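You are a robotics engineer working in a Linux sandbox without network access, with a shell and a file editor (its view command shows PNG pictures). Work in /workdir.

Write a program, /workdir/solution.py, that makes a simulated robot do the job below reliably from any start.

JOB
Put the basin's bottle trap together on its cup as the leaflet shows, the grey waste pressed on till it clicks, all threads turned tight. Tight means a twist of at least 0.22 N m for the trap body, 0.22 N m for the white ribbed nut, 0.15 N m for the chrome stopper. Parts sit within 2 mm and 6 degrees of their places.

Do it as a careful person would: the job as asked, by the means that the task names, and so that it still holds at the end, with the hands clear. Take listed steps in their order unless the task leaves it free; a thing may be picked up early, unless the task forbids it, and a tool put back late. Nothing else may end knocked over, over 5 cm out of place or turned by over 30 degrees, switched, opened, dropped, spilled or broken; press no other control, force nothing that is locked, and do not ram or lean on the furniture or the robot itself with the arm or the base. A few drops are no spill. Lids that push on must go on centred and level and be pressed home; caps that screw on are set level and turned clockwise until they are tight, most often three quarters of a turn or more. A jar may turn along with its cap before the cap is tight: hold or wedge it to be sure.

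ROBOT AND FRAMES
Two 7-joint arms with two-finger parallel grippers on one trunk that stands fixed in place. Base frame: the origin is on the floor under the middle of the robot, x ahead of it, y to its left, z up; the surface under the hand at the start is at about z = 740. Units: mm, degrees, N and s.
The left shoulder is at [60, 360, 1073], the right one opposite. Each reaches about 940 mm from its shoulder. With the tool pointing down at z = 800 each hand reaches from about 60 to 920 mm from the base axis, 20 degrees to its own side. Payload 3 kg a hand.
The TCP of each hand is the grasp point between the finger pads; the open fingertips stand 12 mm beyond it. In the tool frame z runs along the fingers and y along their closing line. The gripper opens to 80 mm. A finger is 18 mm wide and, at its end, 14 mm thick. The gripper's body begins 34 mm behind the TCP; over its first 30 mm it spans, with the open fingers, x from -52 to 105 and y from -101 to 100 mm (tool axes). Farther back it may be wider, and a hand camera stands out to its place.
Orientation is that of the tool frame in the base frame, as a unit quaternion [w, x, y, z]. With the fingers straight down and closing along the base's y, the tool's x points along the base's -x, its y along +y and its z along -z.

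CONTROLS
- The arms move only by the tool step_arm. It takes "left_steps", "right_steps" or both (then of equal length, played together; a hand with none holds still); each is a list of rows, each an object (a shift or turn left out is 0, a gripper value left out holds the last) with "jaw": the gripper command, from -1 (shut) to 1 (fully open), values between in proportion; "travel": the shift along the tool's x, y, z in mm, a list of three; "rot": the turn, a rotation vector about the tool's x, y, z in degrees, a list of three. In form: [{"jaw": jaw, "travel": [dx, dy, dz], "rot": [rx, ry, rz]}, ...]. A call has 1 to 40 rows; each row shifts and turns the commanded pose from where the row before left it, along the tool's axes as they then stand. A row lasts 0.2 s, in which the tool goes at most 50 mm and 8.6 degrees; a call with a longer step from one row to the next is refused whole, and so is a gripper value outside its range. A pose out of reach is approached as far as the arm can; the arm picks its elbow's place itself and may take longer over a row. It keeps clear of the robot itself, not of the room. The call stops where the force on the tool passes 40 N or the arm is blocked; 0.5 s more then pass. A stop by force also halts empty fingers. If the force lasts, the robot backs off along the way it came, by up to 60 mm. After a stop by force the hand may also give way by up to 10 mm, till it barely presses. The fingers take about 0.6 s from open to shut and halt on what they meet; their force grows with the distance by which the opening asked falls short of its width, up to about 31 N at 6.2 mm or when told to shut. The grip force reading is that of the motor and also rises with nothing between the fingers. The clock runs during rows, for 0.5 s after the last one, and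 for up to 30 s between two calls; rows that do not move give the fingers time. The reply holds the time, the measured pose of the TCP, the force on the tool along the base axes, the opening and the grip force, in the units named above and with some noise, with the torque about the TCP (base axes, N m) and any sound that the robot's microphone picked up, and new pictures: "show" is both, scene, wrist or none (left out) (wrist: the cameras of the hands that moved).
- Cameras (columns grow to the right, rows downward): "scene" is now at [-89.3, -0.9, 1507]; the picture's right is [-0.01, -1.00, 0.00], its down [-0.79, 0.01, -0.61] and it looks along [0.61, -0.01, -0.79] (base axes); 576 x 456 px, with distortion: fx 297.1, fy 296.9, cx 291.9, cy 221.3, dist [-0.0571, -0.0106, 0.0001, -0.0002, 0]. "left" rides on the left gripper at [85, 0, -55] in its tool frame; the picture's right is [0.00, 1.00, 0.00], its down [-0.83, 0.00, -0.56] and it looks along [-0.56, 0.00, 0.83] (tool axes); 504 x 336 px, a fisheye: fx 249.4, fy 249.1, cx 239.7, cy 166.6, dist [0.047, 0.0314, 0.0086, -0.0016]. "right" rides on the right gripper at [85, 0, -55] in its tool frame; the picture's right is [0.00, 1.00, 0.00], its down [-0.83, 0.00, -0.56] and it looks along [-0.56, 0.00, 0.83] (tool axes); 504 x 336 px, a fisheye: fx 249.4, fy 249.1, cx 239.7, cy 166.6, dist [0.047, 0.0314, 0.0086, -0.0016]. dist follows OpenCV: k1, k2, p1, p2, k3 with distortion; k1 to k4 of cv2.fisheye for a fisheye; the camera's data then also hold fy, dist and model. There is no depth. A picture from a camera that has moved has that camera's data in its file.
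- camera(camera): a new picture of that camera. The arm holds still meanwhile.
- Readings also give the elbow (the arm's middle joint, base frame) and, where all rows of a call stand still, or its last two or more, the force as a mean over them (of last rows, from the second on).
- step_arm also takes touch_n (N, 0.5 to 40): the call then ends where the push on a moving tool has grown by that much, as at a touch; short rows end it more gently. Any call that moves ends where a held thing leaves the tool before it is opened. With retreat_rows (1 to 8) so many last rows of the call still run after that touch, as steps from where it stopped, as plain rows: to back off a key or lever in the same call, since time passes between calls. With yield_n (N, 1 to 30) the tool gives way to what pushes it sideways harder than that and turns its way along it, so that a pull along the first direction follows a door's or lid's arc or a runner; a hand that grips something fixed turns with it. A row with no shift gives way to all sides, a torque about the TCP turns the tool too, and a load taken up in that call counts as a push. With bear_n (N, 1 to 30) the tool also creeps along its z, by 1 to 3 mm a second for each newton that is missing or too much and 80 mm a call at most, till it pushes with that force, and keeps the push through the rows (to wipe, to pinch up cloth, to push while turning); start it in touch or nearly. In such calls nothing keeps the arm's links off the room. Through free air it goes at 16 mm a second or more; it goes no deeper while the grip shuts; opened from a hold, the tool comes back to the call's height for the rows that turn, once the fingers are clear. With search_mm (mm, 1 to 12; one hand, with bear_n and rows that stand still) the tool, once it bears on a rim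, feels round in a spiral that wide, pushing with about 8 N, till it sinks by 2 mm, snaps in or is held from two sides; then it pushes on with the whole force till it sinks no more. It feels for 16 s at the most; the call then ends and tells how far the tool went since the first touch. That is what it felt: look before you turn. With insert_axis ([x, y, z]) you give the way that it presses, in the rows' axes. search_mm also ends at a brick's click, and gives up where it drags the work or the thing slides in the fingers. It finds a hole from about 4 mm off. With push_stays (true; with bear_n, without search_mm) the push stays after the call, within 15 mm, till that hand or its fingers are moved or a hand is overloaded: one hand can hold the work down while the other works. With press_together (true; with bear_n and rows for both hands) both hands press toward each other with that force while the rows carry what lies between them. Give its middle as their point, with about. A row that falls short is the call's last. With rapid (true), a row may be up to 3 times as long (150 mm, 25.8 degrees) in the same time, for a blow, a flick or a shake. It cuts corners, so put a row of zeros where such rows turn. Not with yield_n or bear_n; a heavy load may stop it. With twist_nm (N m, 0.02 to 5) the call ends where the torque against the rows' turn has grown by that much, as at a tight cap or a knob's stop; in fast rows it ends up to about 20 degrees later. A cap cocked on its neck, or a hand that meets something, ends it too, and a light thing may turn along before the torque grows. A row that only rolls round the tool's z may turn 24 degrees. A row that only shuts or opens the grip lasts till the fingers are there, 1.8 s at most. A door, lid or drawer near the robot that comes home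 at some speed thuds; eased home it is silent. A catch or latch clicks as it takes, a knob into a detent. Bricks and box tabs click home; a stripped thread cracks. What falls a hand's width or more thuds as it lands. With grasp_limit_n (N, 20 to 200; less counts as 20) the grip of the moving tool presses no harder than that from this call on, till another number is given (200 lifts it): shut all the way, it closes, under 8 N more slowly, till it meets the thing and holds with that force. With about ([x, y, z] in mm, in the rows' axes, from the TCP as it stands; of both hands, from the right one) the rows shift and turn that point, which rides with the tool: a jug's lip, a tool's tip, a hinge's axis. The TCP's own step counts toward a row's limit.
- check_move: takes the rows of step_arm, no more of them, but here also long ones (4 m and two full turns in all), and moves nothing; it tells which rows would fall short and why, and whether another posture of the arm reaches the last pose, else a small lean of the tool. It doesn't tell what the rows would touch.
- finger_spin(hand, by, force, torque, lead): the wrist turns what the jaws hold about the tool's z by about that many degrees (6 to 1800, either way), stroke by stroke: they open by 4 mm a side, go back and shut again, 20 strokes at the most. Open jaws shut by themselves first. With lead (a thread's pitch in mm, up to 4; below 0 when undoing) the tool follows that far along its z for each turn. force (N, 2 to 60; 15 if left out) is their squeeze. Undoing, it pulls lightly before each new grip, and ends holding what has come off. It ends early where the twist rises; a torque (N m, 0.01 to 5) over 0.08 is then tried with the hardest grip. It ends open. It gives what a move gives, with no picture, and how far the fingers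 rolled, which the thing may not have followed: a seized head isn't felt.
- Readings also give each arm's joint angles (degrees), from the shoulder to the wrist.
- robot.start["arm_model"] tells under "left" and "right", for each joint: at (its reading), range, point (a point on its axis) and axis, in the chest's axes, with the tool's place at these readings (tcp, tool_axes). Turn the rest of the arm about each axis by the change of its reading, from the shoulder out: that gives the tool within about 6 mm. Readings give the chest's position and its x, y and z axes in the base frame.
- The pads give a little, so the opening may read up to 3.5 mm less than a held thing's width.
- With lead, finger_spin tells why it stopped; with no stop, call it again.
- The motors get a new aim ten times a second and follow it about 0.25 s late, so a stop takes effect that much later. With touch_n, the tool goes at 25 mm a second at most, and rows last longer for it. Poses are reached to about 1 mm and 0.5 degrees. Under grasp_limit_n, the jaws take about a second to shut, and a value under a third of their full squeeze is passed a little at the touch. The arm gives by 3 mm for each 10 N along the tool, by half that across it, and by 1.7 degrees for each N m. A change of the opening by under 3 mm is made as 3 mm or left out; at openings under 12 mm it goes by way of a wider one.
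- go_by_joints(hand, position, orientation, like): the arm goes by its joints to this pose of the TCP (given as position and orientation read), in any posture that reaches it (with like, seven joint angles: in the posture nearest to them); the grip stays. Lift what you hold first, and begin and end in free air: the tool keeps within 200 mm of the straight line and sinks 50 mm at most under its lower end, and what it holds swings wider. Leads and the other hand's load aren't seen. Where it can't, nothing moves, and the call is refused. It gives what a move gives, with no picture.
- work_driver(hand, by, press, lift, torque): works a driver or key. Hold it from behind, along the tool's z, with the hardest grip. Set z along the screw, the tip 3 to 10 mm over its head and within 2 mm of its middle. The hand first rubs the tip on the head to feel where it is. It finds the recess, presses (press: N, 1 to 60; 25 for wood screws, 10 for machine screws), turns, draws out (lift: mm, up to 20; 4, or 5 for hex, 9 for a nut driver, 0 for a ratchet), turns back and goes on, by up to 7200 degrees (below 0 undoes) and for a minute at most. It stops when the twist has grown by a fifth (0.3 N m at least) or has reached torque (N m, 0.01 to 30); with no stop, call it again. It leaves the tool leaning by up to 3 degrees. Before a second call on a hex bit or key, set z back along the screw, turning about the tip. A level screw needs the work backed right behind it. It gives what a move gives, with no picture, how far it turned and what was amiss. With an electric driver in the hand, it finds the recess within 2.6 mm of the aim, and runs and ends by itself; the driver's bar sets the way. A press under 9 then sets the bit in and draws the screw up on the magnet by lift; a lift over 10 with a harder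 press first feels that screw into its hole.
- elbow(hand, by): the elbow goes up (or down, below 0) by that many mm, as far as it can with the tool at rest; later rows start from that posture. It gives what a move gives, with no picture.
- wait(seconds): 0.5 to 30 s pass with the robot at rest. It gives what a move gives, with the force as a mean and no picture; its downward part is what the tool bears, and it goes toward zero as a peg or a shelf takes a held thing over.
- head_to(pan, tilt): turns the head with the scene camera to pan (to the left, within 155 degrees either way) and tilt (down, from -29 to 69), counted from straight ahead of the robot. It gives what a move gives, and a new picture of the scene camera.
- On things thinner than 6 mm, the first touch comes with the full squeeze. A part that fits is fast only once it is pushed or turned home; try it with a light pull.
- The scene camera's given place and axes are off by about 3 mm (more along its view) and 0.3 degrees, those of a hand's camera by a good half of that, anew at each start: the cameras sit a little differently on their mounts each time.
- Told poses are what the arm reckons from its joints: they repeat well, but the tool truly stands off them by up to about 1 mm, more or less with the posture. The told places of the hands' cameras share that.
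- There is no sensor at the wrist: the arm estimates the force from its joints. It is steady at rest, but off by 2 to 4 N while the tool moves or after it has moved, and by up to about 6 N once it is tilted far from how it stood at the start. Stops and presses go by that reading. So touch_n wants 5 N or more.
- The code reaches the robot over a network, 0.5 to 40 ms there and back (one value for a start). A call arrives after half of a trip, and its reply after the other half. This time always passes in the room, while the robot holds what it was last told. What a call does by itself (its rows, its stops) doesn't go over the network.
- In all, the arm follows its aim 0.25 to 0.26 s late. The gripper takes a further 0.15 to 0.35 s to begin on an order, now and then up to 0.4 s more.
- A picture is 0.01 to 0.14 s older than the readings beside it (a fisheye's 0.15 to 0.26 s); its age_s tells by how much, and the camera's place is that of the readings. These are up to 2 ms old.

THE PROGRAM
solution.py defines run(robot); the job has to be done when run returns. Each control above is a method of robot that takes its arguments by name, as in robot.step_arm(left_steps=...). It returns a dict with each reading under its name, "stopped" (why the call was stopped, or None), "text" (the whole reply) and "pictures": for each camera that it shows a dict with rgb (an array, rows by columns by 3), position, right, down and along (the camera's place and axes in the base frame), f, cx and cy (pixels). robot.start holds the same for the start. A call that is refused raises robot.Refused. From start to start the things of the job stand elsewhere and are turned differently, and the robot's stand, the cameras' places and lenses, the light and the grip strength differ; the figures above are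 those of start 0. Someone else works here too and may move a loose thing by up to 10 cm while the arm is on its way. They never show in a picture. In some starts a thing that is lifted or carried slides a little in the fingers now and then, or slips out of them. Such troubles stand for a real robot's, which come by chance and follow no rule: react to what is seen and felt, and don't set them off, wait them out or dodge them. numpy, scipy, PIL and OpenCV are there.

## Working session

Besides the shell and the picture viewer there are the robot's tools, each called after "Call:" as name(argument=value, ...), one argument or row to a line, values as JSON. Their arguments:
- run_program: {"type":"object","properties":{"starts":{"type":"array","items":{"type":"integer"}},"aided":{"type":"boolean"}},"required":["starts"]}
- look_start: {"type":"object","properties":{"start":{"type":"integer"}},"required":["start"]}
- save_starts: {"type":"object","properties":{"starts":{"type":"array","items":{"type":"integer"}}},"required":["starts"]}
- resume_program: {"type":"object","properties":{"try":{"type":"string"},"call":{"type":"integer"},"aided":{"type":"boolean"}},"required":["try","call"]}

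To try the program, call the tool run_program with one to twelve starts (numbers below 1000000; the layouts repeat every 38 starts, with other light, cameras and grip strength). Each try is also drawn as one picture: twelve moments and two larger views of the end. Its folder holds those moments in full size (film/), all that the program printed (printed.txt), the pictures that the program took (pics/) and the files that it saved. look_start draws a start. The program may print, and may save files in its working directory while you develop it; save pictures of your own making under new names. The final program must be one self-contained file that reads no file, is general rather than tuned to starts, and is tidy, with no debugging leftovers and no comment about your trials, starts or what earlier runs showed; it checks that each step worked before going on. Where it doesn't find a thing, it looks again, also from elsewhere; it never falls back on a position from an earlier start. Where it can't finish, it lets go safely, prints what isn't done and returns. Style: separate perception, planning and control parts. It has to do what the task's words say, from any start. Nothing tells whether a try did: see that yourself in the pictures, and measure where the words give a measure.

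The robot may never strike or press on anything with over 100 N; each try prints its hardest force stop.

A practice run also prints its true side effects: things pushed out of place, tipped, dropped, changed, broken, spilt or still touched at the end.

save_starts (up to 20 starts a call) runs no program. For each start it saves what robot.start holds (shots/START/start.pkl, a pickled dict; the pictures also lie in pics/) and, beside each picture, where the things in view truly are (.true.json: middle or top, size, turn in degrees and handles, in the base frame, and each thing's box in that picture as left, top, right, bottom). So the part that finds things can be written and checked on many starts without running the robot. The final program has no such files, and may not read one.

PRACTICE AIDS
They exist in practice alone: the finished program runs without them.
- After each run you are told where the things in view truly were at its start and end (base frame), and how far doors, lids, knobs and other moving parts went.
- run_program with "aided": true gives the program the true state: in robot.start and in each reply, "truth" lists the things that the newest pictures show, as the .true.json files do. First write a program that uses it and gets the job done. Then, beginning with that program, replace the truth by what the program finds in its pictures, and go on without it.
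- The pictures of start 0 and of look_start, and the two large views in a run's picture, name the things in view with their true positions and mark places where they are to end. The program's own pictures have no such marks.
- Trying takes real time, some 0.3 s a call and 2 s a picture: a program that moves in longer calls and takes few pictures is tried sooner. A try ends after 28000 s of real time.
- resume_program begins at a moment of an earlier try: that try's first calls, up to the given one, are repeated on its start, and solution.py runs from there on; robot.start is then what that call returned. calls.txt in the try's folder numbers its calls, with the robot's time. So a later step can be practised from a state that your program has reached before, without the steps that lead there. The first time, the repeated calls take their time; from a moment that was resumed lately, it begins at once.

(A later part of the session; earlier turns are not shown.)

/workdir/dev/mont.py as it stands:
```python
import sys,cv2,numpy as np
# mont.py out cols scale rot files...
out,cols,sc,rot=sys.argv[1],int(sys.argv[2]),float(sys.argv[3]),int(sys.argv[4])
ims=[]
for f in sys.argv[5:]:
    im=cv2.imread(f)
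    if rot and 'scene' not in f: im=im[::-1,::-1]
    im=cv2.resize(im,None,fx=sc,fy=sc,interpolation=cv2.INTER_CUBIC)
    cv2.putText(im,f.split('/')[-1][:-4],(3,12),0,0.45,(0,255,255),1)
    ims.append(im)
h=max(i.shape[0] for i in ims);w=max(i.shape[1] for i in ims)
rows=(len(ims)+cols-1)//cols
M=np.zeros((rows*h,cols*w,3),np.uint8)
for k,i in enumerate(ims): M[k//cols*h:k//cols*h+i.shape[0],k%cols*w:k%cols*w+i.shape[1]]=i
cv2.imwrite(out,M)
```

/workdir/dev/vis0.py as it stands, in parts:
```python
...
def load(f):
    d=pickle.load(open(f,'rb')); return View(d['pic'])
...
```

View /workdir/v.png

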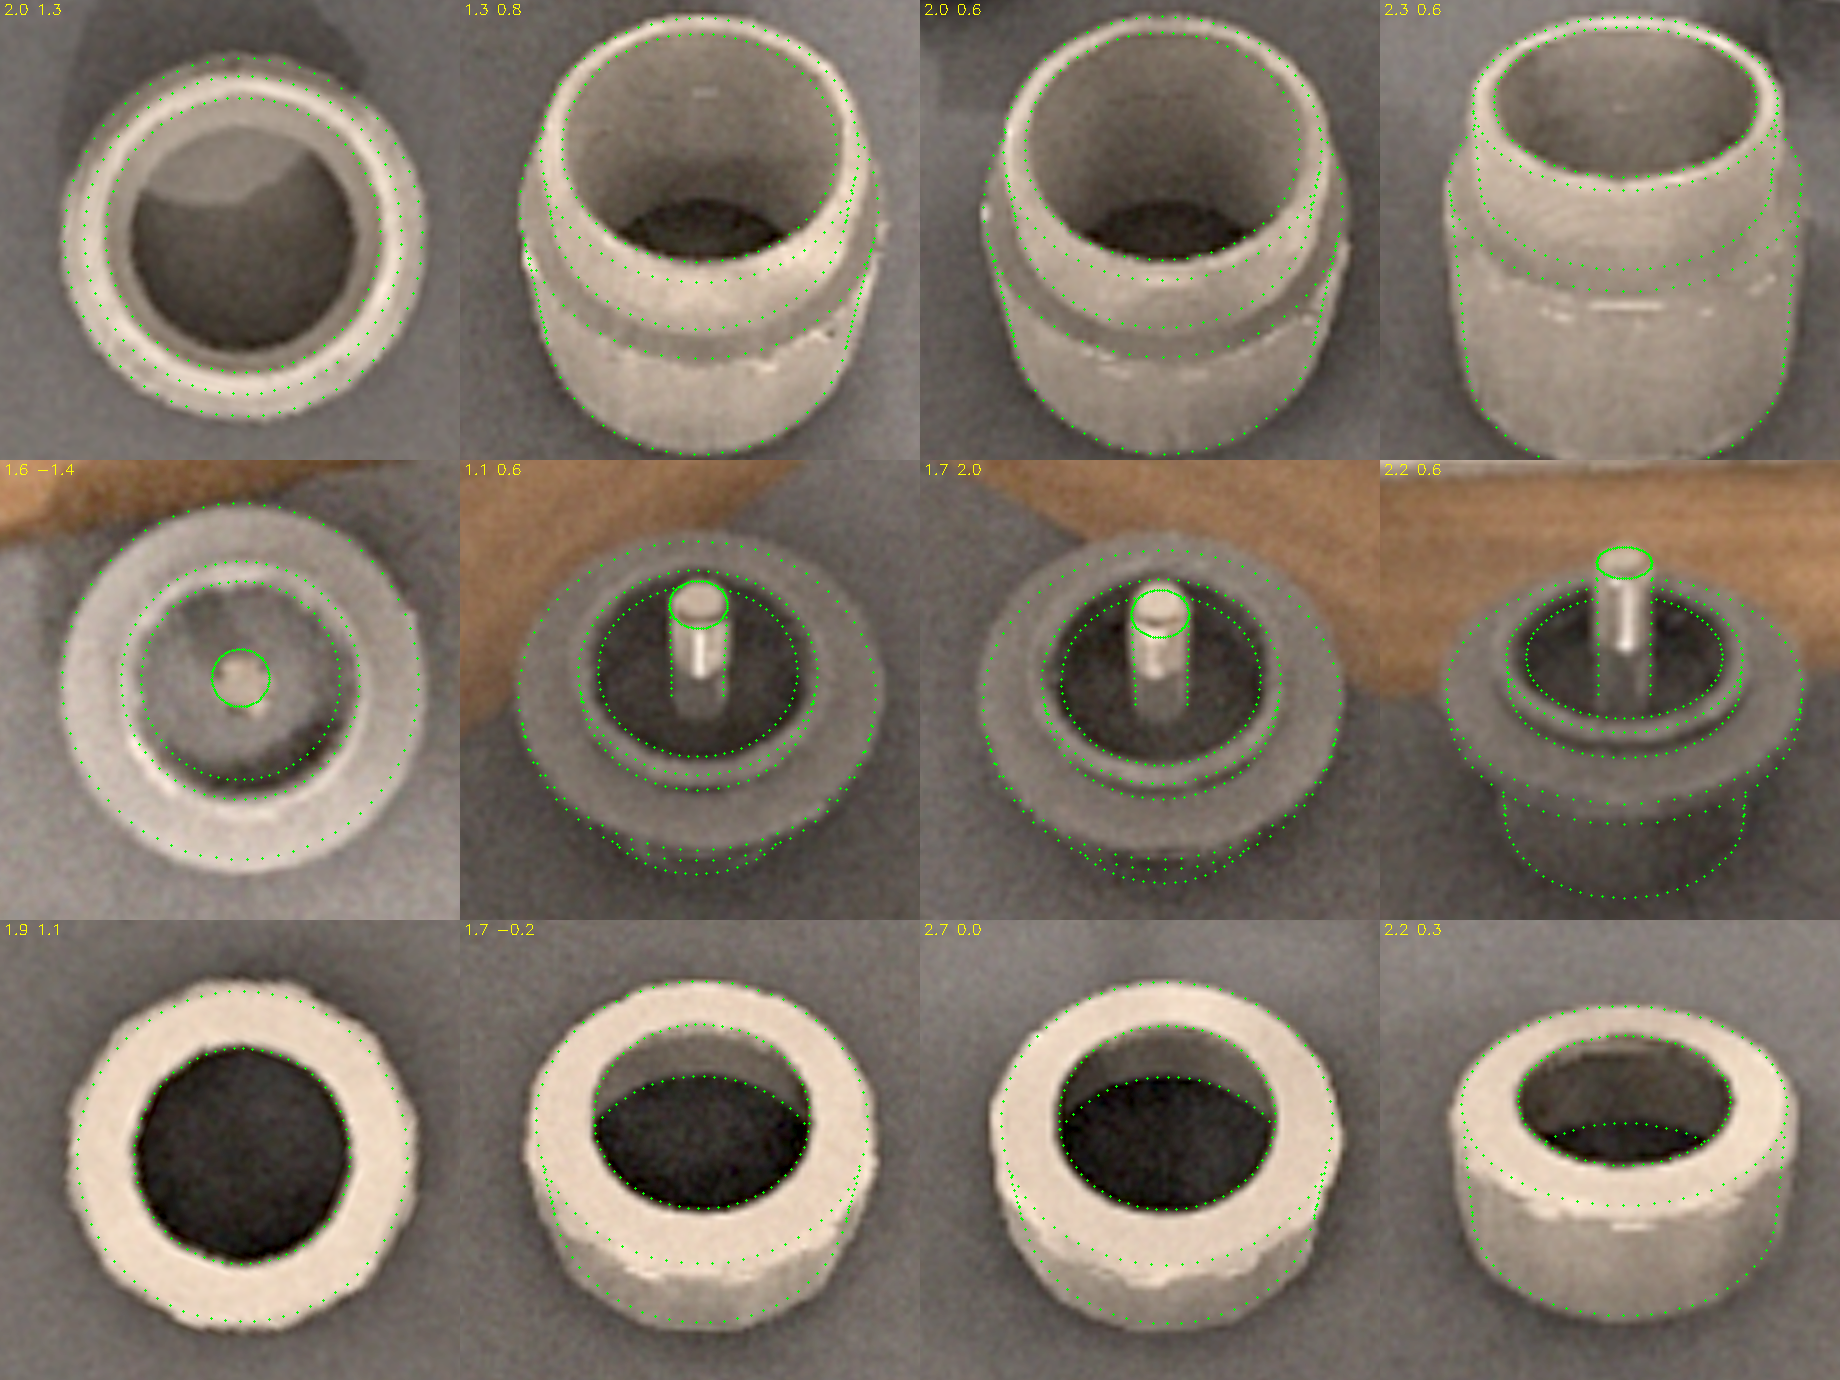

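```bash
cd /workdir; cat > dev/lib1.py <<'E'
import numpy as np, cv2, pickle, json
from scipy.spatial.transform import Rotation as Rot
def q2R(q): return Rot.from_quat([q[1],q[2],q[3],q[0]]).as_matrix()
def R2q(R):
    x,y,z,w=Rot.from_matrix(R).as_quat(); return [float(w),float(x),float(y),float(z)]
DOWN=np.diag([-1.,1.,-1.])
def Rz(a): return Rot.from_euler('z',a,degrees=True).as_matrix()
def Ry(a): return Rot.from_euler('y',a,degrees=True).as_matrix()
def Rx(a): return Rot.from_euler('x',a,degrees=True).as_matrix()
A=lambda *v: np.array(v,float)
class Bot:
    def __init__(s,robot):
        s.r=robot; s.last={}; s.n=0; s.truth={}; s.up(robot.start); s.cmd={}
        if 'left_position' not in s.last: s.up(robot.wait(seconds=0.5))
        for h in('left','right'): s.sync(h)
    def sync(s,h): s.cmd[h]=s.pose(h)
    def up(s,rep):
        s.last={**s.last,**rep}
        for t in rep.get('truth') or []: s.truth[t['name']]=t
        return rep
    def pose(s,h): return np.array(s.last[h+'_position'],float),q2R(s.last[h+'_orientation'])
    def rows(s,h,p,R,step=45,astep=8,jaw=None):
        p0,R0=s.cmd[h]
        rv=Rot.from_matrix(R0.T@R).as_rotvec(degrees=True)
        n=int(max(1,np.ceil(np.linalg.norm(p-p0)/step),np.ceil(np.linalg.norm(rv)/astep)))
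        rows=[];Rc=R0
        for i in range(n):
            row={'travel':[float(v) for v in Rc.T@(p-p0)/n],'rot':[float(v) for v in rv/n]}
            if jaw is not None: row['jaw']=jaw/40-1
            rows.append(row); Rc=Rc@Rot.from_rotvec(rv/n,degrees=True).as_matrix()
        return rows
    def move(s,h,p,R=None,step=45,astep=8,jaw=None,free=True,**kw):
        p=np.array(p,float); R=s.cmd[h][1] if R is None else R
        rows=s.rows(h,p,R,step,astep,jaw)
        for i in range(0,len(rows),40):
            rep=s.up(s.r.step_arm(**{h+'_steps':rows[i:i+40]},**kw))
            if rep['stopped']: print('STOPPED',rep['stopped']); s.sync(h); return rep
        s.cmd[h]=(p,R)
        e=np.linalg.norm(s.pose(h)[0]-p); ea=np.degrees(Rot.from_matrix(s.pose(h)[1].T@R).magnitude())
        if free and (e>1.5 or ea>1): print('OFF',round(e,1),round(ea,1),s.extra()); s.sync(h)
        if 'bear_n' in kw: s.sync(h)
        return rep
    def extra(s):
        return ' | '.join(l for l in s.last['text'].split('\n') if not l.startswith(('left_','right_','time','chest','head','truth')))
    def by(s,h,d,**kw): return s.move(h,s.cmd[h][0]+np.array(d,float),None,**kw)
    def raw(s,h,rows,**kw):
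        rep=s.up(s.r.step_arm(**{h+'_steps':rows},**kw)); s.sync(h); return rep
    def jaw(s,h,gap,n=1,**kw):
        return s.up(s.r.step_arm(**{h+'_steps':[{'jaw':float(np.clip(gap/40-1,-1,1))}]*n},**kw))
    def snap(s,cam,tag=''):
        rep=s.up(s.r.camera(camera=cam)); pic=rep['pictures'][cam]
        s.n+=1
        name=f'my_{s.n:02d}_{cam}_{tag}'
        cv2.imwrite(name+'.png',pic['rgb'][:,:,::-1])
        pickle.dump({'pic':pic,'truth':rep.get('truth'),'rep':{k:v for k,v in s.last.items() if k not in('pictures','truth')}},open(name+'.pkl','wb'))
        return pic
    def look(s,h,target,dist,yaw=0,pitch=90,tag='',roll=0):
        R=Rz(yaw)@Ry(pitch)@Rx(roll)@Ry(-55.7)@DOWN
        along=R@np.array([-0.5635,0,0.8261])
        p=np.array(target,float)-along*dist-R@np.array([85,0,-55.])
        s.move(h,p,R)
        return s.snap(h,tag)
    def st(s,h,tag=''):
        l=s.last
        print(tag,h[0],'t',l['time'],l[h+'_position'],'F',l[h+'_ft_force'],'T',l[h+'_ft_torque'],'gap',l[h+'_finger_gap'],l[h+'_grip_force'],s.extra())
    def tr(s,*names):
        for n in names:
            t=[t for k,t in s.truth.items() if n in k][0]; print('   TRUE',n,t['centre'],'yaw',t['yaw'],'tilt',t['tilt'],t['foot_top_z'])
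    def c(s,n): return np.array([t for k,t in s.truth.items() if n in k][0]['centre'],float)
E
cat > dev/e5.py <<'E'
def run(robot):
    b=Bot(robot); h='left'
    cup=b.c('cup'); c=b.c('seal')
    b.move('right',[540,-300,1000],Rz(80)@DOWN)
    R=Rz(6)@DOWN; off=R@A(0,24.2,0)
    b.move(h,c+off+[0,0,60],R,jaw=18)
    b.move(h,[*(c+off)[:2],771.5],R,step=15); b.st(h); b.snap(h,'at')
    b.jaw(h,0,grasp_limit_n=20); b.st(h,'shut'); b.snap(h,'shut'); b.tr('seal')
    b.by(h,[0,0,70],step=15); b.st(h,'lift'); b.snap(h,'lift'); b.tr('seal')
    b.move(h,[*(cup+off)[:2],830],R); b.snap(h,'over'); b.tr('seal')
    b.look('right',cup+[0,0,50],260,yaw=90,pitch=25,tag='side')
    b.move(h,[*(cup+off)[:2],817],R,step=5); b.snap(h,'near'); b.snap('right','near'); b.tr('seal')
    b.by(h,[0,0,-6],step=1,touch_n=5); b.st(h,'touch'); b.snap(h,'touch'); b.snap('right','touch'); b.tr('seal','cup')
    b.jaw(h,14); b.st(h,'open'); b.snap(h,'open'); b.snap('right','open'); b.tr('seal','cup')
    b.by(h,[0,0,25],step=10); b.snap(h,'up'); b.snap('right','up'); b.tr('seal','cup')
E
cat dev/lib1.py dev/e5.py > solution.py
```

```text
(no output)
```

Call:
run_program(
  starts=[0],
  aided=true,
)

```text
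start 0: the program ran to its end; ended at 20 s after 24 calls; force stops 0; side effects: none; picture: runs/009_start0/film.png
truly, at the start (base frame, mm): trap cup middle [539.0, -2.0, 776.0], turned -110.0 degrees; red seal middle [440.0, 163.0, 760.0], turned -84.0 degrees; chrome pipe middle [354.0, 48.0, 786.0], turned 3.0 degrees; blue washer middle [464.0, -305.0, 754.0], turned 38.0 degrees; black gasket middle [619.0, -231.0, 761.0], turned -84.0 degrees; chrome strainer middle [579.0, 98.0, 756.0], turned 99.0 degrees; trap body middle [421.0, 367.0, 767.0], turned 9.0 degrees; white ribbed nut middle [466.0, 247.0, 761.0], turned -176.0 degrees; grey waste middle [638.0, -52.0, 775.0], turned -110.0 degrees; chrome stopper middle [529.0, -144.0, 762.0], turned 76.0 degrees; trap leaflet middle [854.0, -34.0, 873.0], turned -85.0 degrees; trap parts board middle [524.0, 21.0, 749.0], turned -84.0 degrees
truly, at the end (base frame, mm): trap cup middle [539.0, -2.0, 776.0], turned -110.0 degrees; red seal middle [539.0, -2.0, 803.0], turned -85.0 degrees; chrome pipe middle [354.0, 48.0, 786.0], turned 3.0 degrees; blue washer middle [464.0, -305.0, 754.0], turned 38.0 degrees; black gasket middle [619.0, -231.0, 761.0], turned -84.0 degrees; chrome strainer middle [579.0, 98.0, 756.0], turned 99.0 degrees; trap body middle [421.0, 367.0, 767.0], turned 9.0 degrees; white ribbed nut middle [466.0, 247.0, 761.0], turned -176.0 degrees; grey waste middle [638.0, -52.0, 775.0], turned -110.0 degrees; chrome stopper middle [529.0, -144.0, 762.0], turned 76.0 degrees; trap parts board middle [524.0, 21.0, 749.0], turned -84.0 degrees; trap leaflet middle [854.0, -34.0, 873.0], turned -85.0 degrees
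 l t 6.3 [437.4, 186.8, 771.2] F [0.1, -0.7, 1.6] T [0.09, 0.17, -0.03] gap 18.3 0.0 left joints allow a turn about the tool's z of: [290.0, -140.0]
shut l t 8.4 [437.2, 186.9, 771.0] F [-0.1, -1.0, 1.3] T [0.09, 0.12, -0.02] gap 4.8 19.3 left joints allow a turn about the tool's z of: [290.0, -140.0]
   TRUE seal [440.0, 163.0, 761.0] yaw -85.0 tilt 0 [758.0, 763.0]
lift l t 10.0 [437.5, 187.2, 841.1] F [-0.5, -0.3, 0.0] T [0.06, -0.01, -0.01] gap 4.8 18.7 left joints allow a turn about the tool's z of: [280.0, -90.0]
   TRUE seal [440.0, 163.0, 830.0] yaw -85.0 tilt 0 [828.0, 833.0]
   TRUE seal [539.0, -1.0, 819.0] yaw -85.0 tilt 0 [817.0, 822.0]
   TRUE seal [539.0, -2.0, 807.0] yaw -85.0 tilt 0 [804.0, 809.0]
STOPPED stopped in row 5 (left hand): the force on the tool changed by as much as was asked; the commanded pose now lies on the row's line, as far along as the tool got
touch l t 17.2 [536.5, 22.0, 814.4] F [-0.8, -0.7, 1.7] T [0.1, 0.08, 0.01] gap 4.8 18.7 left joints allow a turn about the tool's z of: [290.0, -110.0] | stopped in row 5 (left hand): the force on the tool changed by as much as was asked; the commanded pose now lies on the row's line, as far along as the tool got
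   TRUE seal [539.0, -2.0, 804.0] yaw -85.0 tilt 0 [801.0, 806.0]
   TRUE cup [539.0, -2.0, 776.0] yaw -110.0 tilt 0 [750.0, 802.0]
open l t 18.3 [536.5, 22.0, 814.4] F [-0.8, -0.7, 1.7] T [0.1, 0.08, 0.0] gap 13.9 0.0 left joints allow a turn about the tool's z of: [290.0, -110.0]
   TRUE seal [539.0, -2.0, 803.0] yaw -85.0 tilt 0 [801.0, 806.0]
   TRUE cup [539.0, -2.0, 776.0] yaw -110.0 tilt 0 [750.0, 802.0]
   TRUE seal [539.0, -2.0, 803.0] yaw -85.0 tilt 0 [801.0, 806.0]
   TRUE cup [539.0, -2.0, 776.0] yaw -110.0 tilt 0 [750.0, 802.0]
```

```bash
cd /workdir; python3 dev/mont.py v.png 3 1.1 1 runs/009_start0/my_{02,05,06,08,09,12,13}*.png; tail -3 runs/009_start0/calls.txt
```

```text
22 19.5 s step_arm
23 19.5 s camera
24 19.5 s camera
```

View /workdir/v.png

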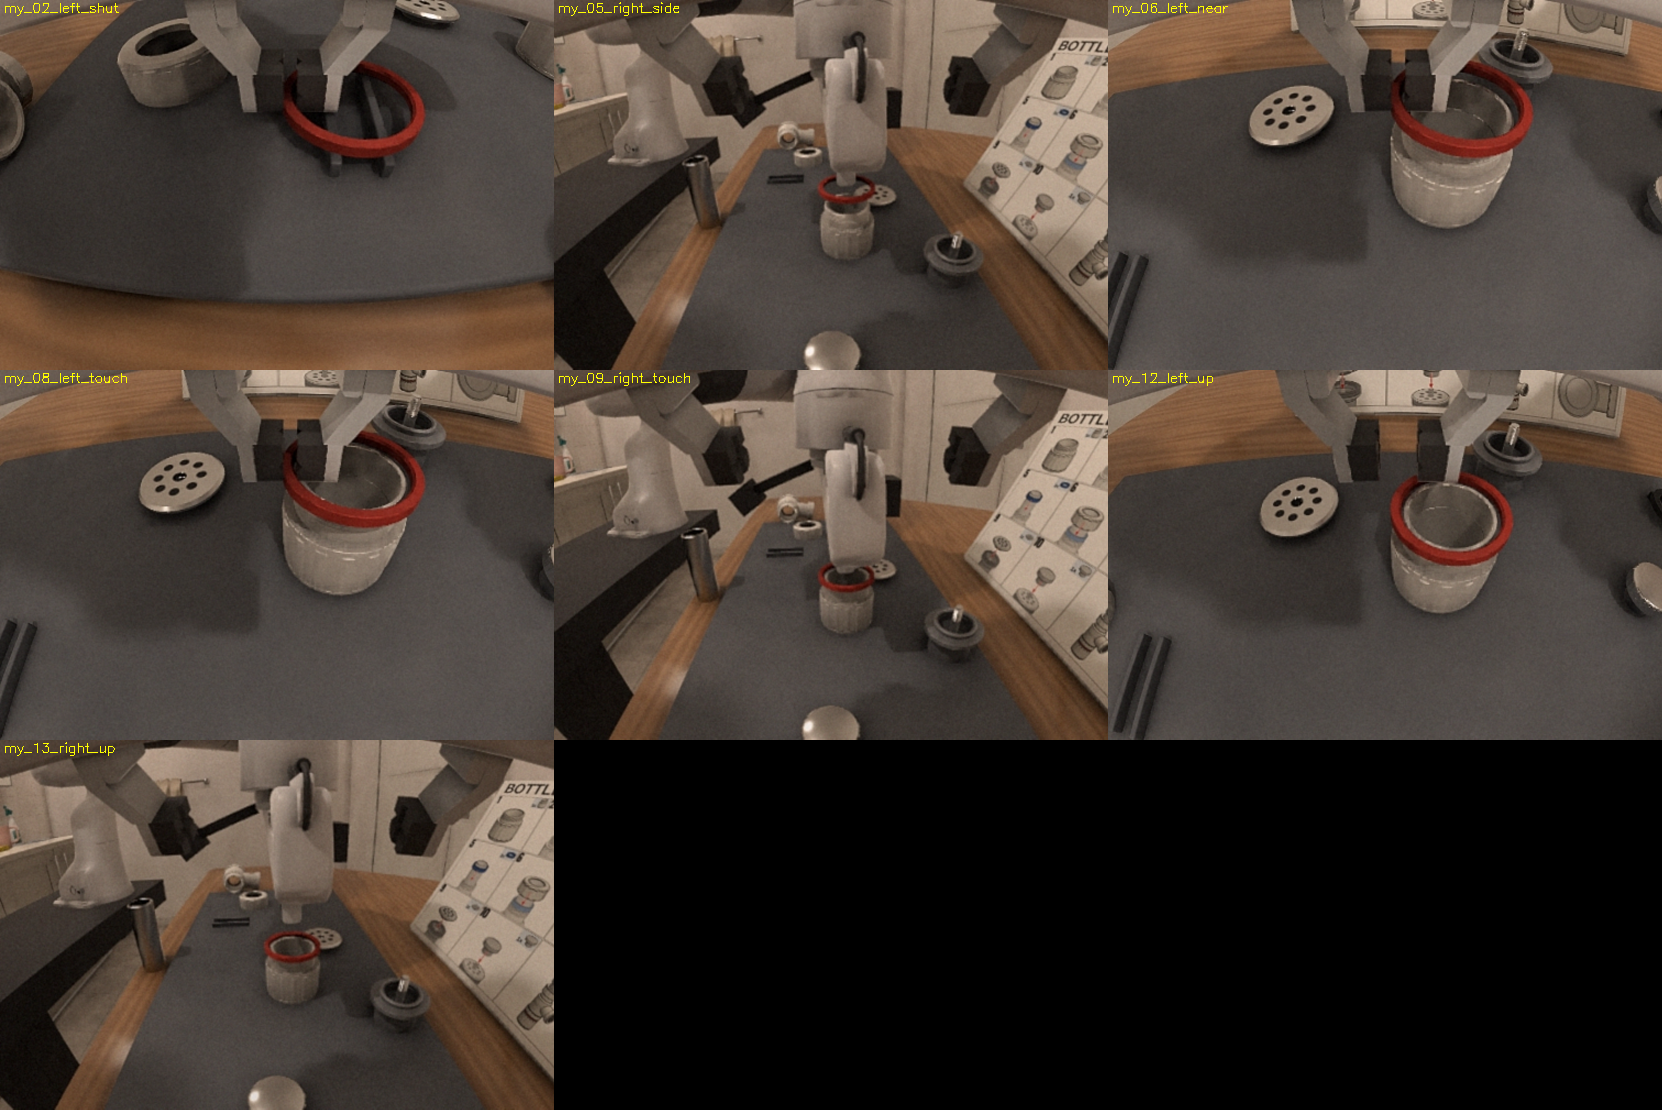

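```bash
cd /workdir; cat > dev/e6.py <<'E'
def run(robot):
    b=Bot(robot); h='left'; b.snap(h)
    cup=b.c('cup')
    R=Rz(6)@DOWN
    b.move(h,[*cup[:2],835],R,jaw=46.5)
    b.move(h,[*cup[:2],820],R,step=5); b.st(h)
    for k in range(12):
        b.by(h,[0,0,-1.5],step=1,free=False); print(b.cmd[h][0][2],b.last['left_position'],b.last['left_ft_force'])
        if k%2: b.snap('right'); b.tr('seal')
    b.by(h,[0,0,40],step=10); b.snap(h,'up'); b.tr('seal','cup')
E
cat dev/lib1.py dev/e6.py > solution.py
```

```text
(no output)
```

Call:
resume_program(
  try="runs/009_start0",
  call=22,
  aided=true,
)

```text
start 0: the program ran to its end; ended at 34 s after 23 calls; force stops 0; side effects: none; picture: runs/010_start0/film.png
truly, at the start (base frame, mm): trap cup middle [539.0, -2.0, 776.0], turned -110.0 degrees; red seal middle [440.0, 163.0, 760.0], turned -84.0 degrees; chrome pipe middle [354.0, 48.0, 786.0], turned 3.0 degrees; blue washer middle [464.0, -305.0, 754.0], turned 38.0 degrees; black gasket middle [619.0, -231.0, 761.0], turned -84.0 degrees; chrome strainer middle [579.0, 98.0, 756.0], turned 99.0 degrees; trap body middle [421.0, 367.0, 767.0], turned 9.0 degrees; white ribbed nut middle [466.0, 247.0, 761.0], turned -176.0 degrees; grey waste middle [638.0, -52.0, 775.0], turned -110.0 degrees; chrome stopper middle [529.0, -144.0, 762.0], turned 76.0 degrees; trap leaflet middle [854.0, -34.0, 873.0], turned -85.0 degrees; trap parts board middle [524.0, 21.0, 749.0], turned -84.0 degrees
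truly, at the end (base frame, mm): trap cup middle [539.0, -2.0, 776.0], turned -110.0 degrees; red seal middle [540.0, -2.0, 795.0], turned -85.0 degrees; chrome pipe middle [354.0, 48.0, 786.0], turned 3.0 degrees; blue washer middle [464.0, -305.0, 754.0], turned 38.0 degrees; black gasket middle [619.0, -231.0, 761.0], turned -84.0 degrees; chrome strainer middle [579.0, 98.0, 756.0], turned 99.0 degrees; trap body middle [421.0, 367.0, 767.0], turned 9.0 degrees; white ribbed nut middle [466.0, 247.0, 761.0], turned -176.0 degrees; grey waste middle [638.0, -52.0, 775.0], turned -110.0 degrees; chrome stopper middle [529.0, -144.0, 762.0], turned 76.0 degrees; trap parts board middle [524.0, 21.0, 749.0], turned -84.0 degrees; trap leaflet middle [854.0, -34.0, 873.0], turned -85.0 degrees
 l t 21.8 [539.7, -1.9, 820.0] F [-0.4, -1.1, 1.1] T [0.03, 0.07, 0.08] gap 46.9 0.1 left joints allow a turn about the tool's z of: [290.0, -110.0]
818.5 [539.5, -1.8, 818.8] [-0.6, -1.1, 0.7]
817.0 [539.5, -2.1, 817.9] [-1.2, -1.0, 2.2]
   TRUE seal [539.0, -2.0, 803.0] yaw -85.0 tilt 0 [801.0, 806.0]
815.5 [539.5, -2.1, 817.7] [-1.7, -0.6, 4.8]
814.0 [539.7, -2.2, 817.0] [-0.8, -0.7, 5.6]
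   TRUE seal [539.0, -2.0, 802.0] yaw -85.0 tilt 0 [800.0, 805.0]
812.5 [539.7, -2.2, 817.0] [-0.2, 0.1, 9.0]
811.0 [539.7, -2.3, 816.7] [-0.5, 0.5, 10.0]
   TRUE seal [539.0, -2.0, 802.0] yaw -85.0 tilt 0 [799.0, 804.0]
809.5 [540.0, -2.3, 815.7] [-0.2, -1.8, 13.0]
808.0 [540.0, -2.2, 814.6] [0.1, -2.1, 13.9]
   TRUE seal [540.0, -2.0, 800.0] yaw -85.0 tilt 0 [797.0, 802.0]
806.5 [540.2, -2.4, 813.3] [-0.1, -1.0, 13.5]
805.0 [540.3, -2.4, 811.9] [-0.8, -0.7, 13.7]
   TRUE seal [540.0, -2.0, 797.0] yaw -85.0 tilt 0 [795.0, 800.0]
803.5 [540.5, -2.4, 810.6] [-0.4, -1.3, 13.7]
802.0 [540.6, -2.4, 809.6] [-0.8, -1.1, 13.5]
   TRUE seal [540.0, -2.0, 795.0] yaw -85.0 tilt 0 [792.0, 797.0]
   TRUE seal [540.0, -2.0, 795.0] yaw -85.0 tilt 0 [792.0, 797.0]
   TRUE cup [539.0, -2.0, 776.0] yaw -110.0 tilt 0 [750.0, 802.0]
```

```bash
cd /workdir; cat > dev/kin0.py <<'E'
class Kin:
    def __init__(s,m,chest_p,chest_R):
        s.at=np.array(m['at']); s.lo,s.hi=np.array(m['range']).T
        s.pt=np.array(m['point'])@chest_R.T+chest_p
        ax=np.array(m['axis'])@chest_R.T; s.ax=ax/np.linalg.norm(ax,axis=1)[:,None]
        s.p0=chest_R@np.array(m['tcp'])+chest_p; s.R0=Rot.from_matrix(chest_R@np.array(m['tool_axes']).T).as_matrix()
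        s.K=np.array([np.cross(np.eye(3),a) for a in s.ax]); s.K2=s.K@s.K
    def fk(s,q):
        a=np.radians(q-s.at); n=len(q); R=np.tile(np.eye(3),(n,1,1)); t=np.zeros((n,3)); P=[];W=[]
        for j in range(7):
            P.append(R@s.pt[j]+t); W.append(R@s.ax[j])
            R=R@(np.eye(3)+np.sin(a[:,j,None,None])*s.K[j]+(1-np.cos(a[:,j,None,None]))*s.K2[j])
            t=P[-1]-R@s.pt[j]
        return R@s.p0+t,R@s.R0,np.stack(P,1),np.stack(W,1)
    def ik(s,p,R,q,it=60):
        q=q.copy(); mid=(s.lo+s.hi)/2; half=(s.hi-s.lo)/2
        for i in range(it):
            pc,Rc,P,W=s.fk(q)
            e=np.concatenate([(p-pc)/300,Rot.from_matrix(R@Rc.transpose(0,2,1)).as_rotvec()],1)
            J=np.concatenate([np.cross(W,pc[:,None]-P)/300,W],2).transpose(0,2,1)
            g=-np.radians(q)*np.array([0,0,.25,0,.05,0,0])-0.5*((q-mid)/half)**7
            if i>it-8: g*=0
            d=g+(J.transpose(0,2,1)@np.linalg.solve(J@J.transpose(0,2,1)+2e-3*np.eye(6),(e-(J@g[...,None])[...,0])[...,None]))[...,0]
            d*=np.minimum(1,0.4/(abs(d).max(1,keepdims=True)+1e-9))
            q=np.clip(q+np.degrees(d),s.lo+3,s.hi-3)
        return q,np.linalg.norm(e,axis=1)*300
def load_kin(h):
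    d=pickle.load(open('/workdir/shots/0/start.pkl','rb'))
    return Kin(d['arm_model'][h],np.array(d['chest position']),np.array(d['chest axes']).T)
def goj(b,h,p,R):
    k=load_kin(h); q0=np.array(b.last[h+'_joint angles'])
    seeds=np.array([q0]+[[0,20,0,100,q5,60,q7] for q7 in(-150,-45,60) for q5 in (-60,0,60)],float)
    q,e=k.ik(np.array(p,float),R,seeds)
    cost=e*100+abs(q[:,2])+0.3*abs(q[:,4])+0.3*abs(q[:,6]+45); i=cost.argmin()
    rep=b.up(b.r.go_by_joints(hand=h,position=[float(v) for v in p],orientation=R2q(R),like=[float(v) for v in q[i]]))
    b.sync(h); print('goj',q[i].round(1),round(e[i],2),'->',b.last[h+'_joint angles'],'err',(b.pose(h)[0]-p).round(1),'t',b.last['time'],rep['stopped'])
def frame(z,xhint):
    z=np.array(z,float); z/=np.linalg.norm(z); y=np.cross(z,xhint); y/=np.linalg.norm(y)
    return np.stack([np.cross(y,z),y,z],1)
E
cat > dev/e7.py <<'E'
def run(robot):
    b=Bot(robot); h='left'; b.snap(h)
    cup=b.c('cup'); R=Rz(6)@DOWN
    b.move(h,[539.5,-2,812],R,step=10); b.st(h)
    b.raw(h,[{}]*10,bear_n=28); b.st(h,'bear'); b.snap('right'); b.tr('seal')
    b.raw(h,[{}]*5,bear_n=28); b.st(h,'bear')
    b.by(h,[0,0,150]); b.snap(h); b.tr('seal','cup')
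    b.move('right',[500,-400,1050])
    ax=A(0.156,-0.988,0.03); neck=A(411.2,333,770)
    z=-(ax+A(0,0,1)); Rg=frame(z,A(0,0,1))
    tcp=neck-3.5*Rg[:,2]
    goj(b,h,tcp-60*Rg[:,2]+[0,0,90],Rg)
    b.move(h,tcp-60*Rg[:,2],Rg,jaw=62); b.snap(h,'pre')
    b.move(h,tcp,Rg,step=15); b.st(h,'at'); b.jaw(h,0,grasp_limit_n=200); b.st(h,'shut'); b.snap(h,'shut')
    b.by(h,[0,0,150],step=25); b.st(h,'lift'); b.snap(h,'lift'); b.tr('body')
    Ru=frame(A(0.7071,0,-0.7071),A(0,0,-1)); Ru=Rz(-60)@Ru
    spot=A(545,185,750+74)-3.5*Ru[:,2]
    goj(b,h,spot+[0,0,100],Ru); b.snap(h,'turned'); b.tr('body')
    b.move(h,spot+[0,0,10],Ru,step=20)
    b.by(h,[0,0,-20],step=2,touch_n=6); b.st(h,'down'); b.snap(h,'down'); b.tr('body')
    b.jaw(h,65); b.move(h,b.cmd[h][0]-50*Ru[:,2],step=20); b.snap(h,'off'); b.tr('body')
    b.by(h,[0,0,80])
E
cat dev/lib1.py dev/kin0.py dev/e7.py > solution.py; tail -1 runs/010_start0/calls.txt; head -2 runs/010_start0/calls.txt
```

```text
45 34.2 s camera
1 2.8 s step_arm
2 5.0 s step_arm
```

Call:
resume_program(
  try="runs/010_start0",
  call=44,
  aided=true,
)

```text
start 0: the program ran to its end; ended at 62 s after 25 calls; force stops 0; side effects: none; picture: runs/011_start0/film.png
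truly, at the start (base frame, mm): trap cup middle [539.0, -2.0, 776.0], turned -110.0 degrees; red seal middle [440.0, 163.0, 760.0], turned -84.0 degrees; chrome pipe middle [354.0, 48.0, 786.0], turned 3.0 degrees; blue washer middle [464.0, -305.0, 754.0], turned 38.0 degrees; black gasket middle [619.0, -231.0, 761.0], turned -84.0 degrees; chrome strainer middle [579.0, 98.0, 756.0], turned 99.0 degrees; trap body middle [421.0, 367.0, 767.0], turned 9.0 degrees; white ribbed nut middle [466.0, 247.0, 761.0], turned -176.0 degrees; grey waste middle [638.0, -52.0, 775.0], turned -110.0 degrees; chrome stopper middle [529.0, -144.0, 762.0], turned 76.0 degrees; trap leaflet middle [854.0, -34.0, 873.0], turned -85.0 degrees; trap parts board middle [524.0, 21.0, 749.0], turned -84.0 degrees
truly, at the end (base frame, mm): trap cup middle [540.0, -3.0, 776.0], turned -110.0 degrees; red seal middle [541.0, -4.0, 789.0], turned -85.0 degrees; chrome pipe middle [354.0, 48.0, 786.0], turned 3.0 degrees; blue washer middle [464.0, -305.0, 754.0], turned 38.0 degrees; black gasket middle [619.0, -231.0, 761.0], turned -84.0 degrees; chrome strainer middle [579.0, 98.0, 756.0], turned 99.0 degrees; trap body middle [560.0, 191.0, 792.0], turned 21.0 degrees; white ribbed nut middle [467.0, 247.0, 761.0], turned -176.0 degrees; grey waste middle [638.0, -52.0, 775.0], turned -110.0 degrees; chrome stopper middle [529.0, -144.0, 762.0], turned 76.0 degrees; trap parts board middle [524.0, 21.0, 749.0], turned -84.0 degrees; trap leaflet middle [854.0, -34.0, 873.0], turned -85.0 degrees
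 l t 35.5 [539.4, -1.7, 811.8] F [0.0, -0.7, 1.3] T [0.01, 0.09, -0.09] gap 46.9 0.1 left joints allow a turn about the tool's z of: [290.0, -110.0]
bear l t 38.0 [540.6, -2.8, 802.9] F [-6.4, 2.9, 28.0] T [0.36, 0.19, 0.06] gap 47.1 0.6 left joints allow a turn about the tool's z of: [290.0, -110.0]
   TRUE seal [541.0, -3.0, 788.0] yaw -85.0 tilt 0 [786.0, 791.0]
bear l t 39.5 [541.3, -3.2, 803.0] F [-4.8, 1.7, 27.4] T [0.34, 0.18, 0.05] gap 47.1 0.6 left joints allow a turn about the tool's z of: [290.0, -110.0]
OFF 13.7 0.5 left joints allow a turn about the tool's z of: [290.0, -80.0]
   TRUE seal [541.0, -4.0, 789.0] yaw -85.0 tilt 0 [786.0, 791.0]
   TRUE cup [540.0, -3.0, 776.0] yaw -110.0 tilt 0 [750.0, 802.0]
goj [ 2.660e+01  1.800e+00 -1.000e-01  1.455e+02 -3.790e+01  6.740e+01
 -2.850e+01] 0.0 -> [22.0, 1.7, 4.4, 145.5, -38.0, 67.3, -28.7] err [ 0.1 -0.   0.3] t 45.3 None
at l t 47.7 [410.9, 330.7, 772.5] F [-0.1, -3.7, 2.4] T [-0.02, 0.16, -0.05] gap 61.8 0.0 left joints allow a turn about the tool's z of: [200.0, -140.0]
shut l t 49.3 [410.8, 330.6, 772.4] F [-0.3, -3.5, 2.4] T [-0.01, 0.15, -0.07] gap 40.5 31.4 left joints allow a turn about the tool's z of: [200.0, -140.0]
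lift l t 51.0 [410.9, 330.3, 922.4] F [-1.4, -3.2, 1.5] T [0.01, -0.04, -0.09] gap 40.5 31.0 left joints allow a turn about the tool's z of: [170.0, -150.0]
   TRUE body [420.0, 368.0, 917.0] yaw 9.0 tilt 88 [882.0, 952.0]
goj [  16.6    3.8    0.5  142.1   93.9   28.8 -127.8] 0.0 -> [16.1, 3.9, 1.0, 142.1, 94.0, 28.9, -127.8] err [ 0.4 -0.5 -0.2] t 55.0 None
   TRUE body [560.0, 190.0, 891.0] yaw 21.0 tilt 2 [848.0, 934.0]
STOPPED stopped in row 7 (left hand): the force on the tool changed by as much as was asked; the commanded pose now lies on the row's line, as far along as the tool got
down l t 58.4 [543.9, 187.7, 828.3] F [0.6, 1.7, 1.8] T [-0.04, 0.24, 0.06] gap 40.5 30.5 left joints allow a turn about the tool's z of: [60.0, -270.0] | stopped in row 7 (left hand): the force on the tool changed by as much as was asked; the commanded pose now lies on the row's line, as far along as the tool got
   TRUE body [559.0, 191.0, 793.0] yaw 21.0 tilt 1 [750.0, 836.0]
   TRUE body [560.0, 191.0, 792.0] yaw 21.0 tilt 0 [750.0, 834.0]
```

```bash
cd /workdir; tail -2 runs/011_start0/calls.txt; cat > dev/e8.py <<'E'
def run(robot):
    b=Bot(robot); h='left'; b.snap(h)
    cup=A(540.2,-3.2,750); ax=A(546,185.6,0)
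    R=Rz(60)@DOWN
    goj(b,h,ax+[0,0,920],R); b.jaw(h,62)
    b.move(h,ax+[0,0,827],R,step=20); b.jaw(h,0); b.st(h,'shut'); b.snap(h,'shut')
    b.move(h,ax+[0,0,910],step=20)
    b.move(h,[*cup[:2],910]); b.snap(h,'over'); b.tr('body','cup')
    b.look('right',cup+[0,0,50],300,yaw=80,pitch=20,tag='side')
    b.move(h,[*cup[:2],884],step=10); b.snap('right','near'); b.snap(h,'near')
    b.by(h,[0,0,-20],step=2,touch_n=6); b.st(h,'touch'); b.snap('right','touch'); b.tr('body','cup')
    b.raw(h,[{}]*5,bear_n=10); b.st(h,'bear'); b.snap('right'); b.tr('body','cup')
    for k in range(5):
        b.raw(h,[{'rot':[0,0,6]}]*6,bear_n=10,twist_nm=0.4); b.st(h,'turn'); b.snap('right'); b.tr('body','cup')
E
cat dev/lib1.py dev/kin0.py dev/e8.py > solution.py
```

```text
68 60.7 s camera
69 61.6 s step_arm
```

Call:
resume_program(
  try="runs/011_start0",
  call=69,
  aided=true,
)

```text
start 0: the program ran to its end; ended at 90 s after 28 calls; force stops 0; side effects: trap body is still touched; picture: runs/012_start0/film.png
truly, at the start (base frame, mm): trap cup middle [539.0, -2.0, 776.0], turned -110.0 degrees; red seal middle [440.0, 163.0, 760.0], turned -84.0 degrees; chrome pipe middle [354.0, 48.0, 786.0], turned 3.0 degrees; blue washer middle [464.0, -305.0, 754.0], turned 38.0 degrees; black gasket middle [619.0, -231.0, 761.0], turned -84.0 degrees; chrome strainer middle [579.0, 98.0, 756.0], turned 99.0 degrees; trap body middle [421.0, 367.0, 767.0], turned 9.0 degrees; white ribbed nut middle [466.0, 247.0, 761.0], turned -176.0 degrees; grey waste middle [638.0, -52.0, 775.0], turned -110.0 degrees; chrome stopper middle [529.0, -144.0, 762.0], turned 76.0 degrees; trap leaflet middle [854.0, -34.0, 873.0], turned -85.0 degrees; trap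 parts board middle [524.0, 21.0, 749.0], turned -84.0 degrees
truly, at the end (base frame, mm): trap cup middle [540.0, -4.0, 776.0], turned -115.0 degrees; red seal middle [541.0, -4.0, 788.0], turned -90.0 degrees; chrome pipe middle [354.0, 48.0, 786.0], turned 3.0 degrees; blue washer middle [464.0, -305.0, 754.0], turned 38.0 degrees; black gasket middle [619.0, -231.0, 761.0], turned -84.0 degrees; chrome strainer middle [579.0, 98.0, 756.0], turned 99.0 degrees; trap body middle [526.0, -9.0, 838.0], turned -159.0 degrees; white ribbed nut middle [467.0, 247.0, 761.0], turned -176.0 degrees; grey waste middle [638.0, -52.0, 775.0], turned -110.0 degrees; chrome stopper middle [529.0, -144.0, 762.0], turned 76.0 degrees; trap parts board middle [524.0, 21.0, 749.0], turned -84.0 degrees; trap leaflet middle [854.0, -34.0, 873.0], turned -85.0 degrees
bout the tool's z of: [330.0, -80.0]
   TRUE body [554.0, 2.0, 874.0] yaw 21.0 tilt 0 [832.0, 916.0]
   TRUE cup [540.0, -3.0, 776.0] yaw -110.0 tilt 0 [750.0, 802.0]
STOPPED stopped in row 7 (left hand): the force on the tool changed by as much as was asked; the commanded pose now lies on the row's line, as far along as the tool got
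touch l t 79.4 [539.4, -3.6, 874.4] F [-1.6, -0.8, 2.1] T [0.05, -0.06, 0.01] gap 40.7 31.4 left joints allow a turn about the tool's z of: [340.0, -60.0] | stopped in row 7 (left hand): the force on the tool changed by as much as was asked; the commanded pose now lies on the row's line, as far along as the tool got
   TRUE body [554.0, 2.0, 839.0] yaw 21.0 tilt 0 [797.0, 881.0]
   TRUE cup [539.0, -3.0, 776.0] yaw -110.0 tilt 0 [750.0, 802.0]
bear l t 81.0 [539.8, -3.8, 874.3] F [-3.4, 0.8, 10.0] T [0.12, 0.08, 0.0] gap 40.7 30.1 left joints allow a turn about the tool's z of: [340.0, -60.0]
   TRUE body [554.0, 2.0, 839.0] yaw 21.0 tilt 0 [797.0, 881.0]
   TRUE cup [539.0, -3.0, 776.0] yaw -110.0 tilt 0 [750.0, 802.0]
turn l t 82.7 [540.1, -4.1, 874.1] F [0.1, -1.2, 8.1] T [-0.05, 0.14, 0.15] gap 40.7 30.7 left joints allow a turn about the tool's z of: [310.0, -90.0]
   TRUE body [554.0, -8.0, 839.0] yaw -15.0 tilt 0 [797.0, 881.0]
   TRUE cup [540.0, -4.0, 776.0] yaw -113.0 tilt 0 [750.0, 802.0]
turn l t 84.4 [540.3, -4.2, 873.8] F [0.6, -2.4, 8.1] T [0.14, 0.22, 0.05] gap 40.7 31.1 left joints allow a turn about the tool's z of: [270.0, -130.0]
   TRUE body [549.0, -16.0, 839.0] yaw -51.0 tilt 0 [796.0, 881.0]
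   TRUE cup [540.0, -4.0, 776.0] yaw -113.0 tilt 0 [750.0, 802.0]
turn l t 86.1 [540.0, -4.3, 873.6] F [0.0, -1.4, 8.6] T [0.11, 0.12, 0.01] gap 40.7 31.0 left joints allow a turn about the tool's z of: [230.0, -160.0]
   TRUE body [541.0, -19.0, 838.0] yaw -87.0 tilt 0 [796.0, 880.0]
   TRUE cup [540.0, -4.0, 776.0] yaw -114.0 tilt 0 [750.0, 802.0]
turn l t 87.8 [540.0, -4.5, 873.4] F [-1.7, -1.2, 10.2] T [-0.02, 0.19, 0.08] gap 40.7 30.7 left joints allow a turn about the tool's z of: [200.0, -200.0]
   TRUE body [532.0, -17.0, 838.0] yaw -123.0 tilt 0 [796.0, 880.0]
   TRUE cup [540.0, -4.0, 776.0] yaw -114.0 tilt 0 [750.0, 802.0]
turn l t 89.6 [540.0, -4.6, 873.2] F [0.1, -2.4, 9.4] T [0.05, 0.27, -0.05] gap 40.7 30.8 left joints allow a turn about the tool's z of: [160.0, -240.0]
   TRUE body [526.0, -9.0, 838.0] yaw -159.0 tilt 0 [796.0, 880.0]
   TRUE cup [540.0, -4.0, 776.0] yaw -115.0 tilt 0 [750.0, 802.0]
```

```bash
cd /workdir; tail -1 runs/012_start0/calls.txt; cat > dev/e9.py <<'E'
def run(robot):
    b=Bot(robot); h='left'
    def f():
        b.snap('right'); l=b.last; T=b.truth
        print('z',l['left_position'],'F',l['left_ft_force'],'T',l['left_ft_torque'],'q7',l['left_joint angles'][6],'body',T['trap body']['yaw'],T['trap body']['foot_top_z'],'cup',T['trap cup']['yaw'],T['trap cup']['centre'],(l['stopped'] or '')[:100])
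    b.raw(h,[{'rot':[0,0,10]}]*12,bear_n=10,twist_nm=0.4); f()
    for s in range(3):
        b.raw(h,[{}]*4,bear_n=1); b.jaw(h,52)
        b.raw(h,[{'rot':[0,0,-20]}]*15); b.jaw(h,0); f()
        for k in range(5):
            b.raw(h,[{'rot':[0,0,10]}]*6,bear_n=10,twist_nm=0.4); f()
E
cat dev/lib1.py dev/kin0.py dev/e9.py > solution.py
```

```text
97 89.6 s camera
```

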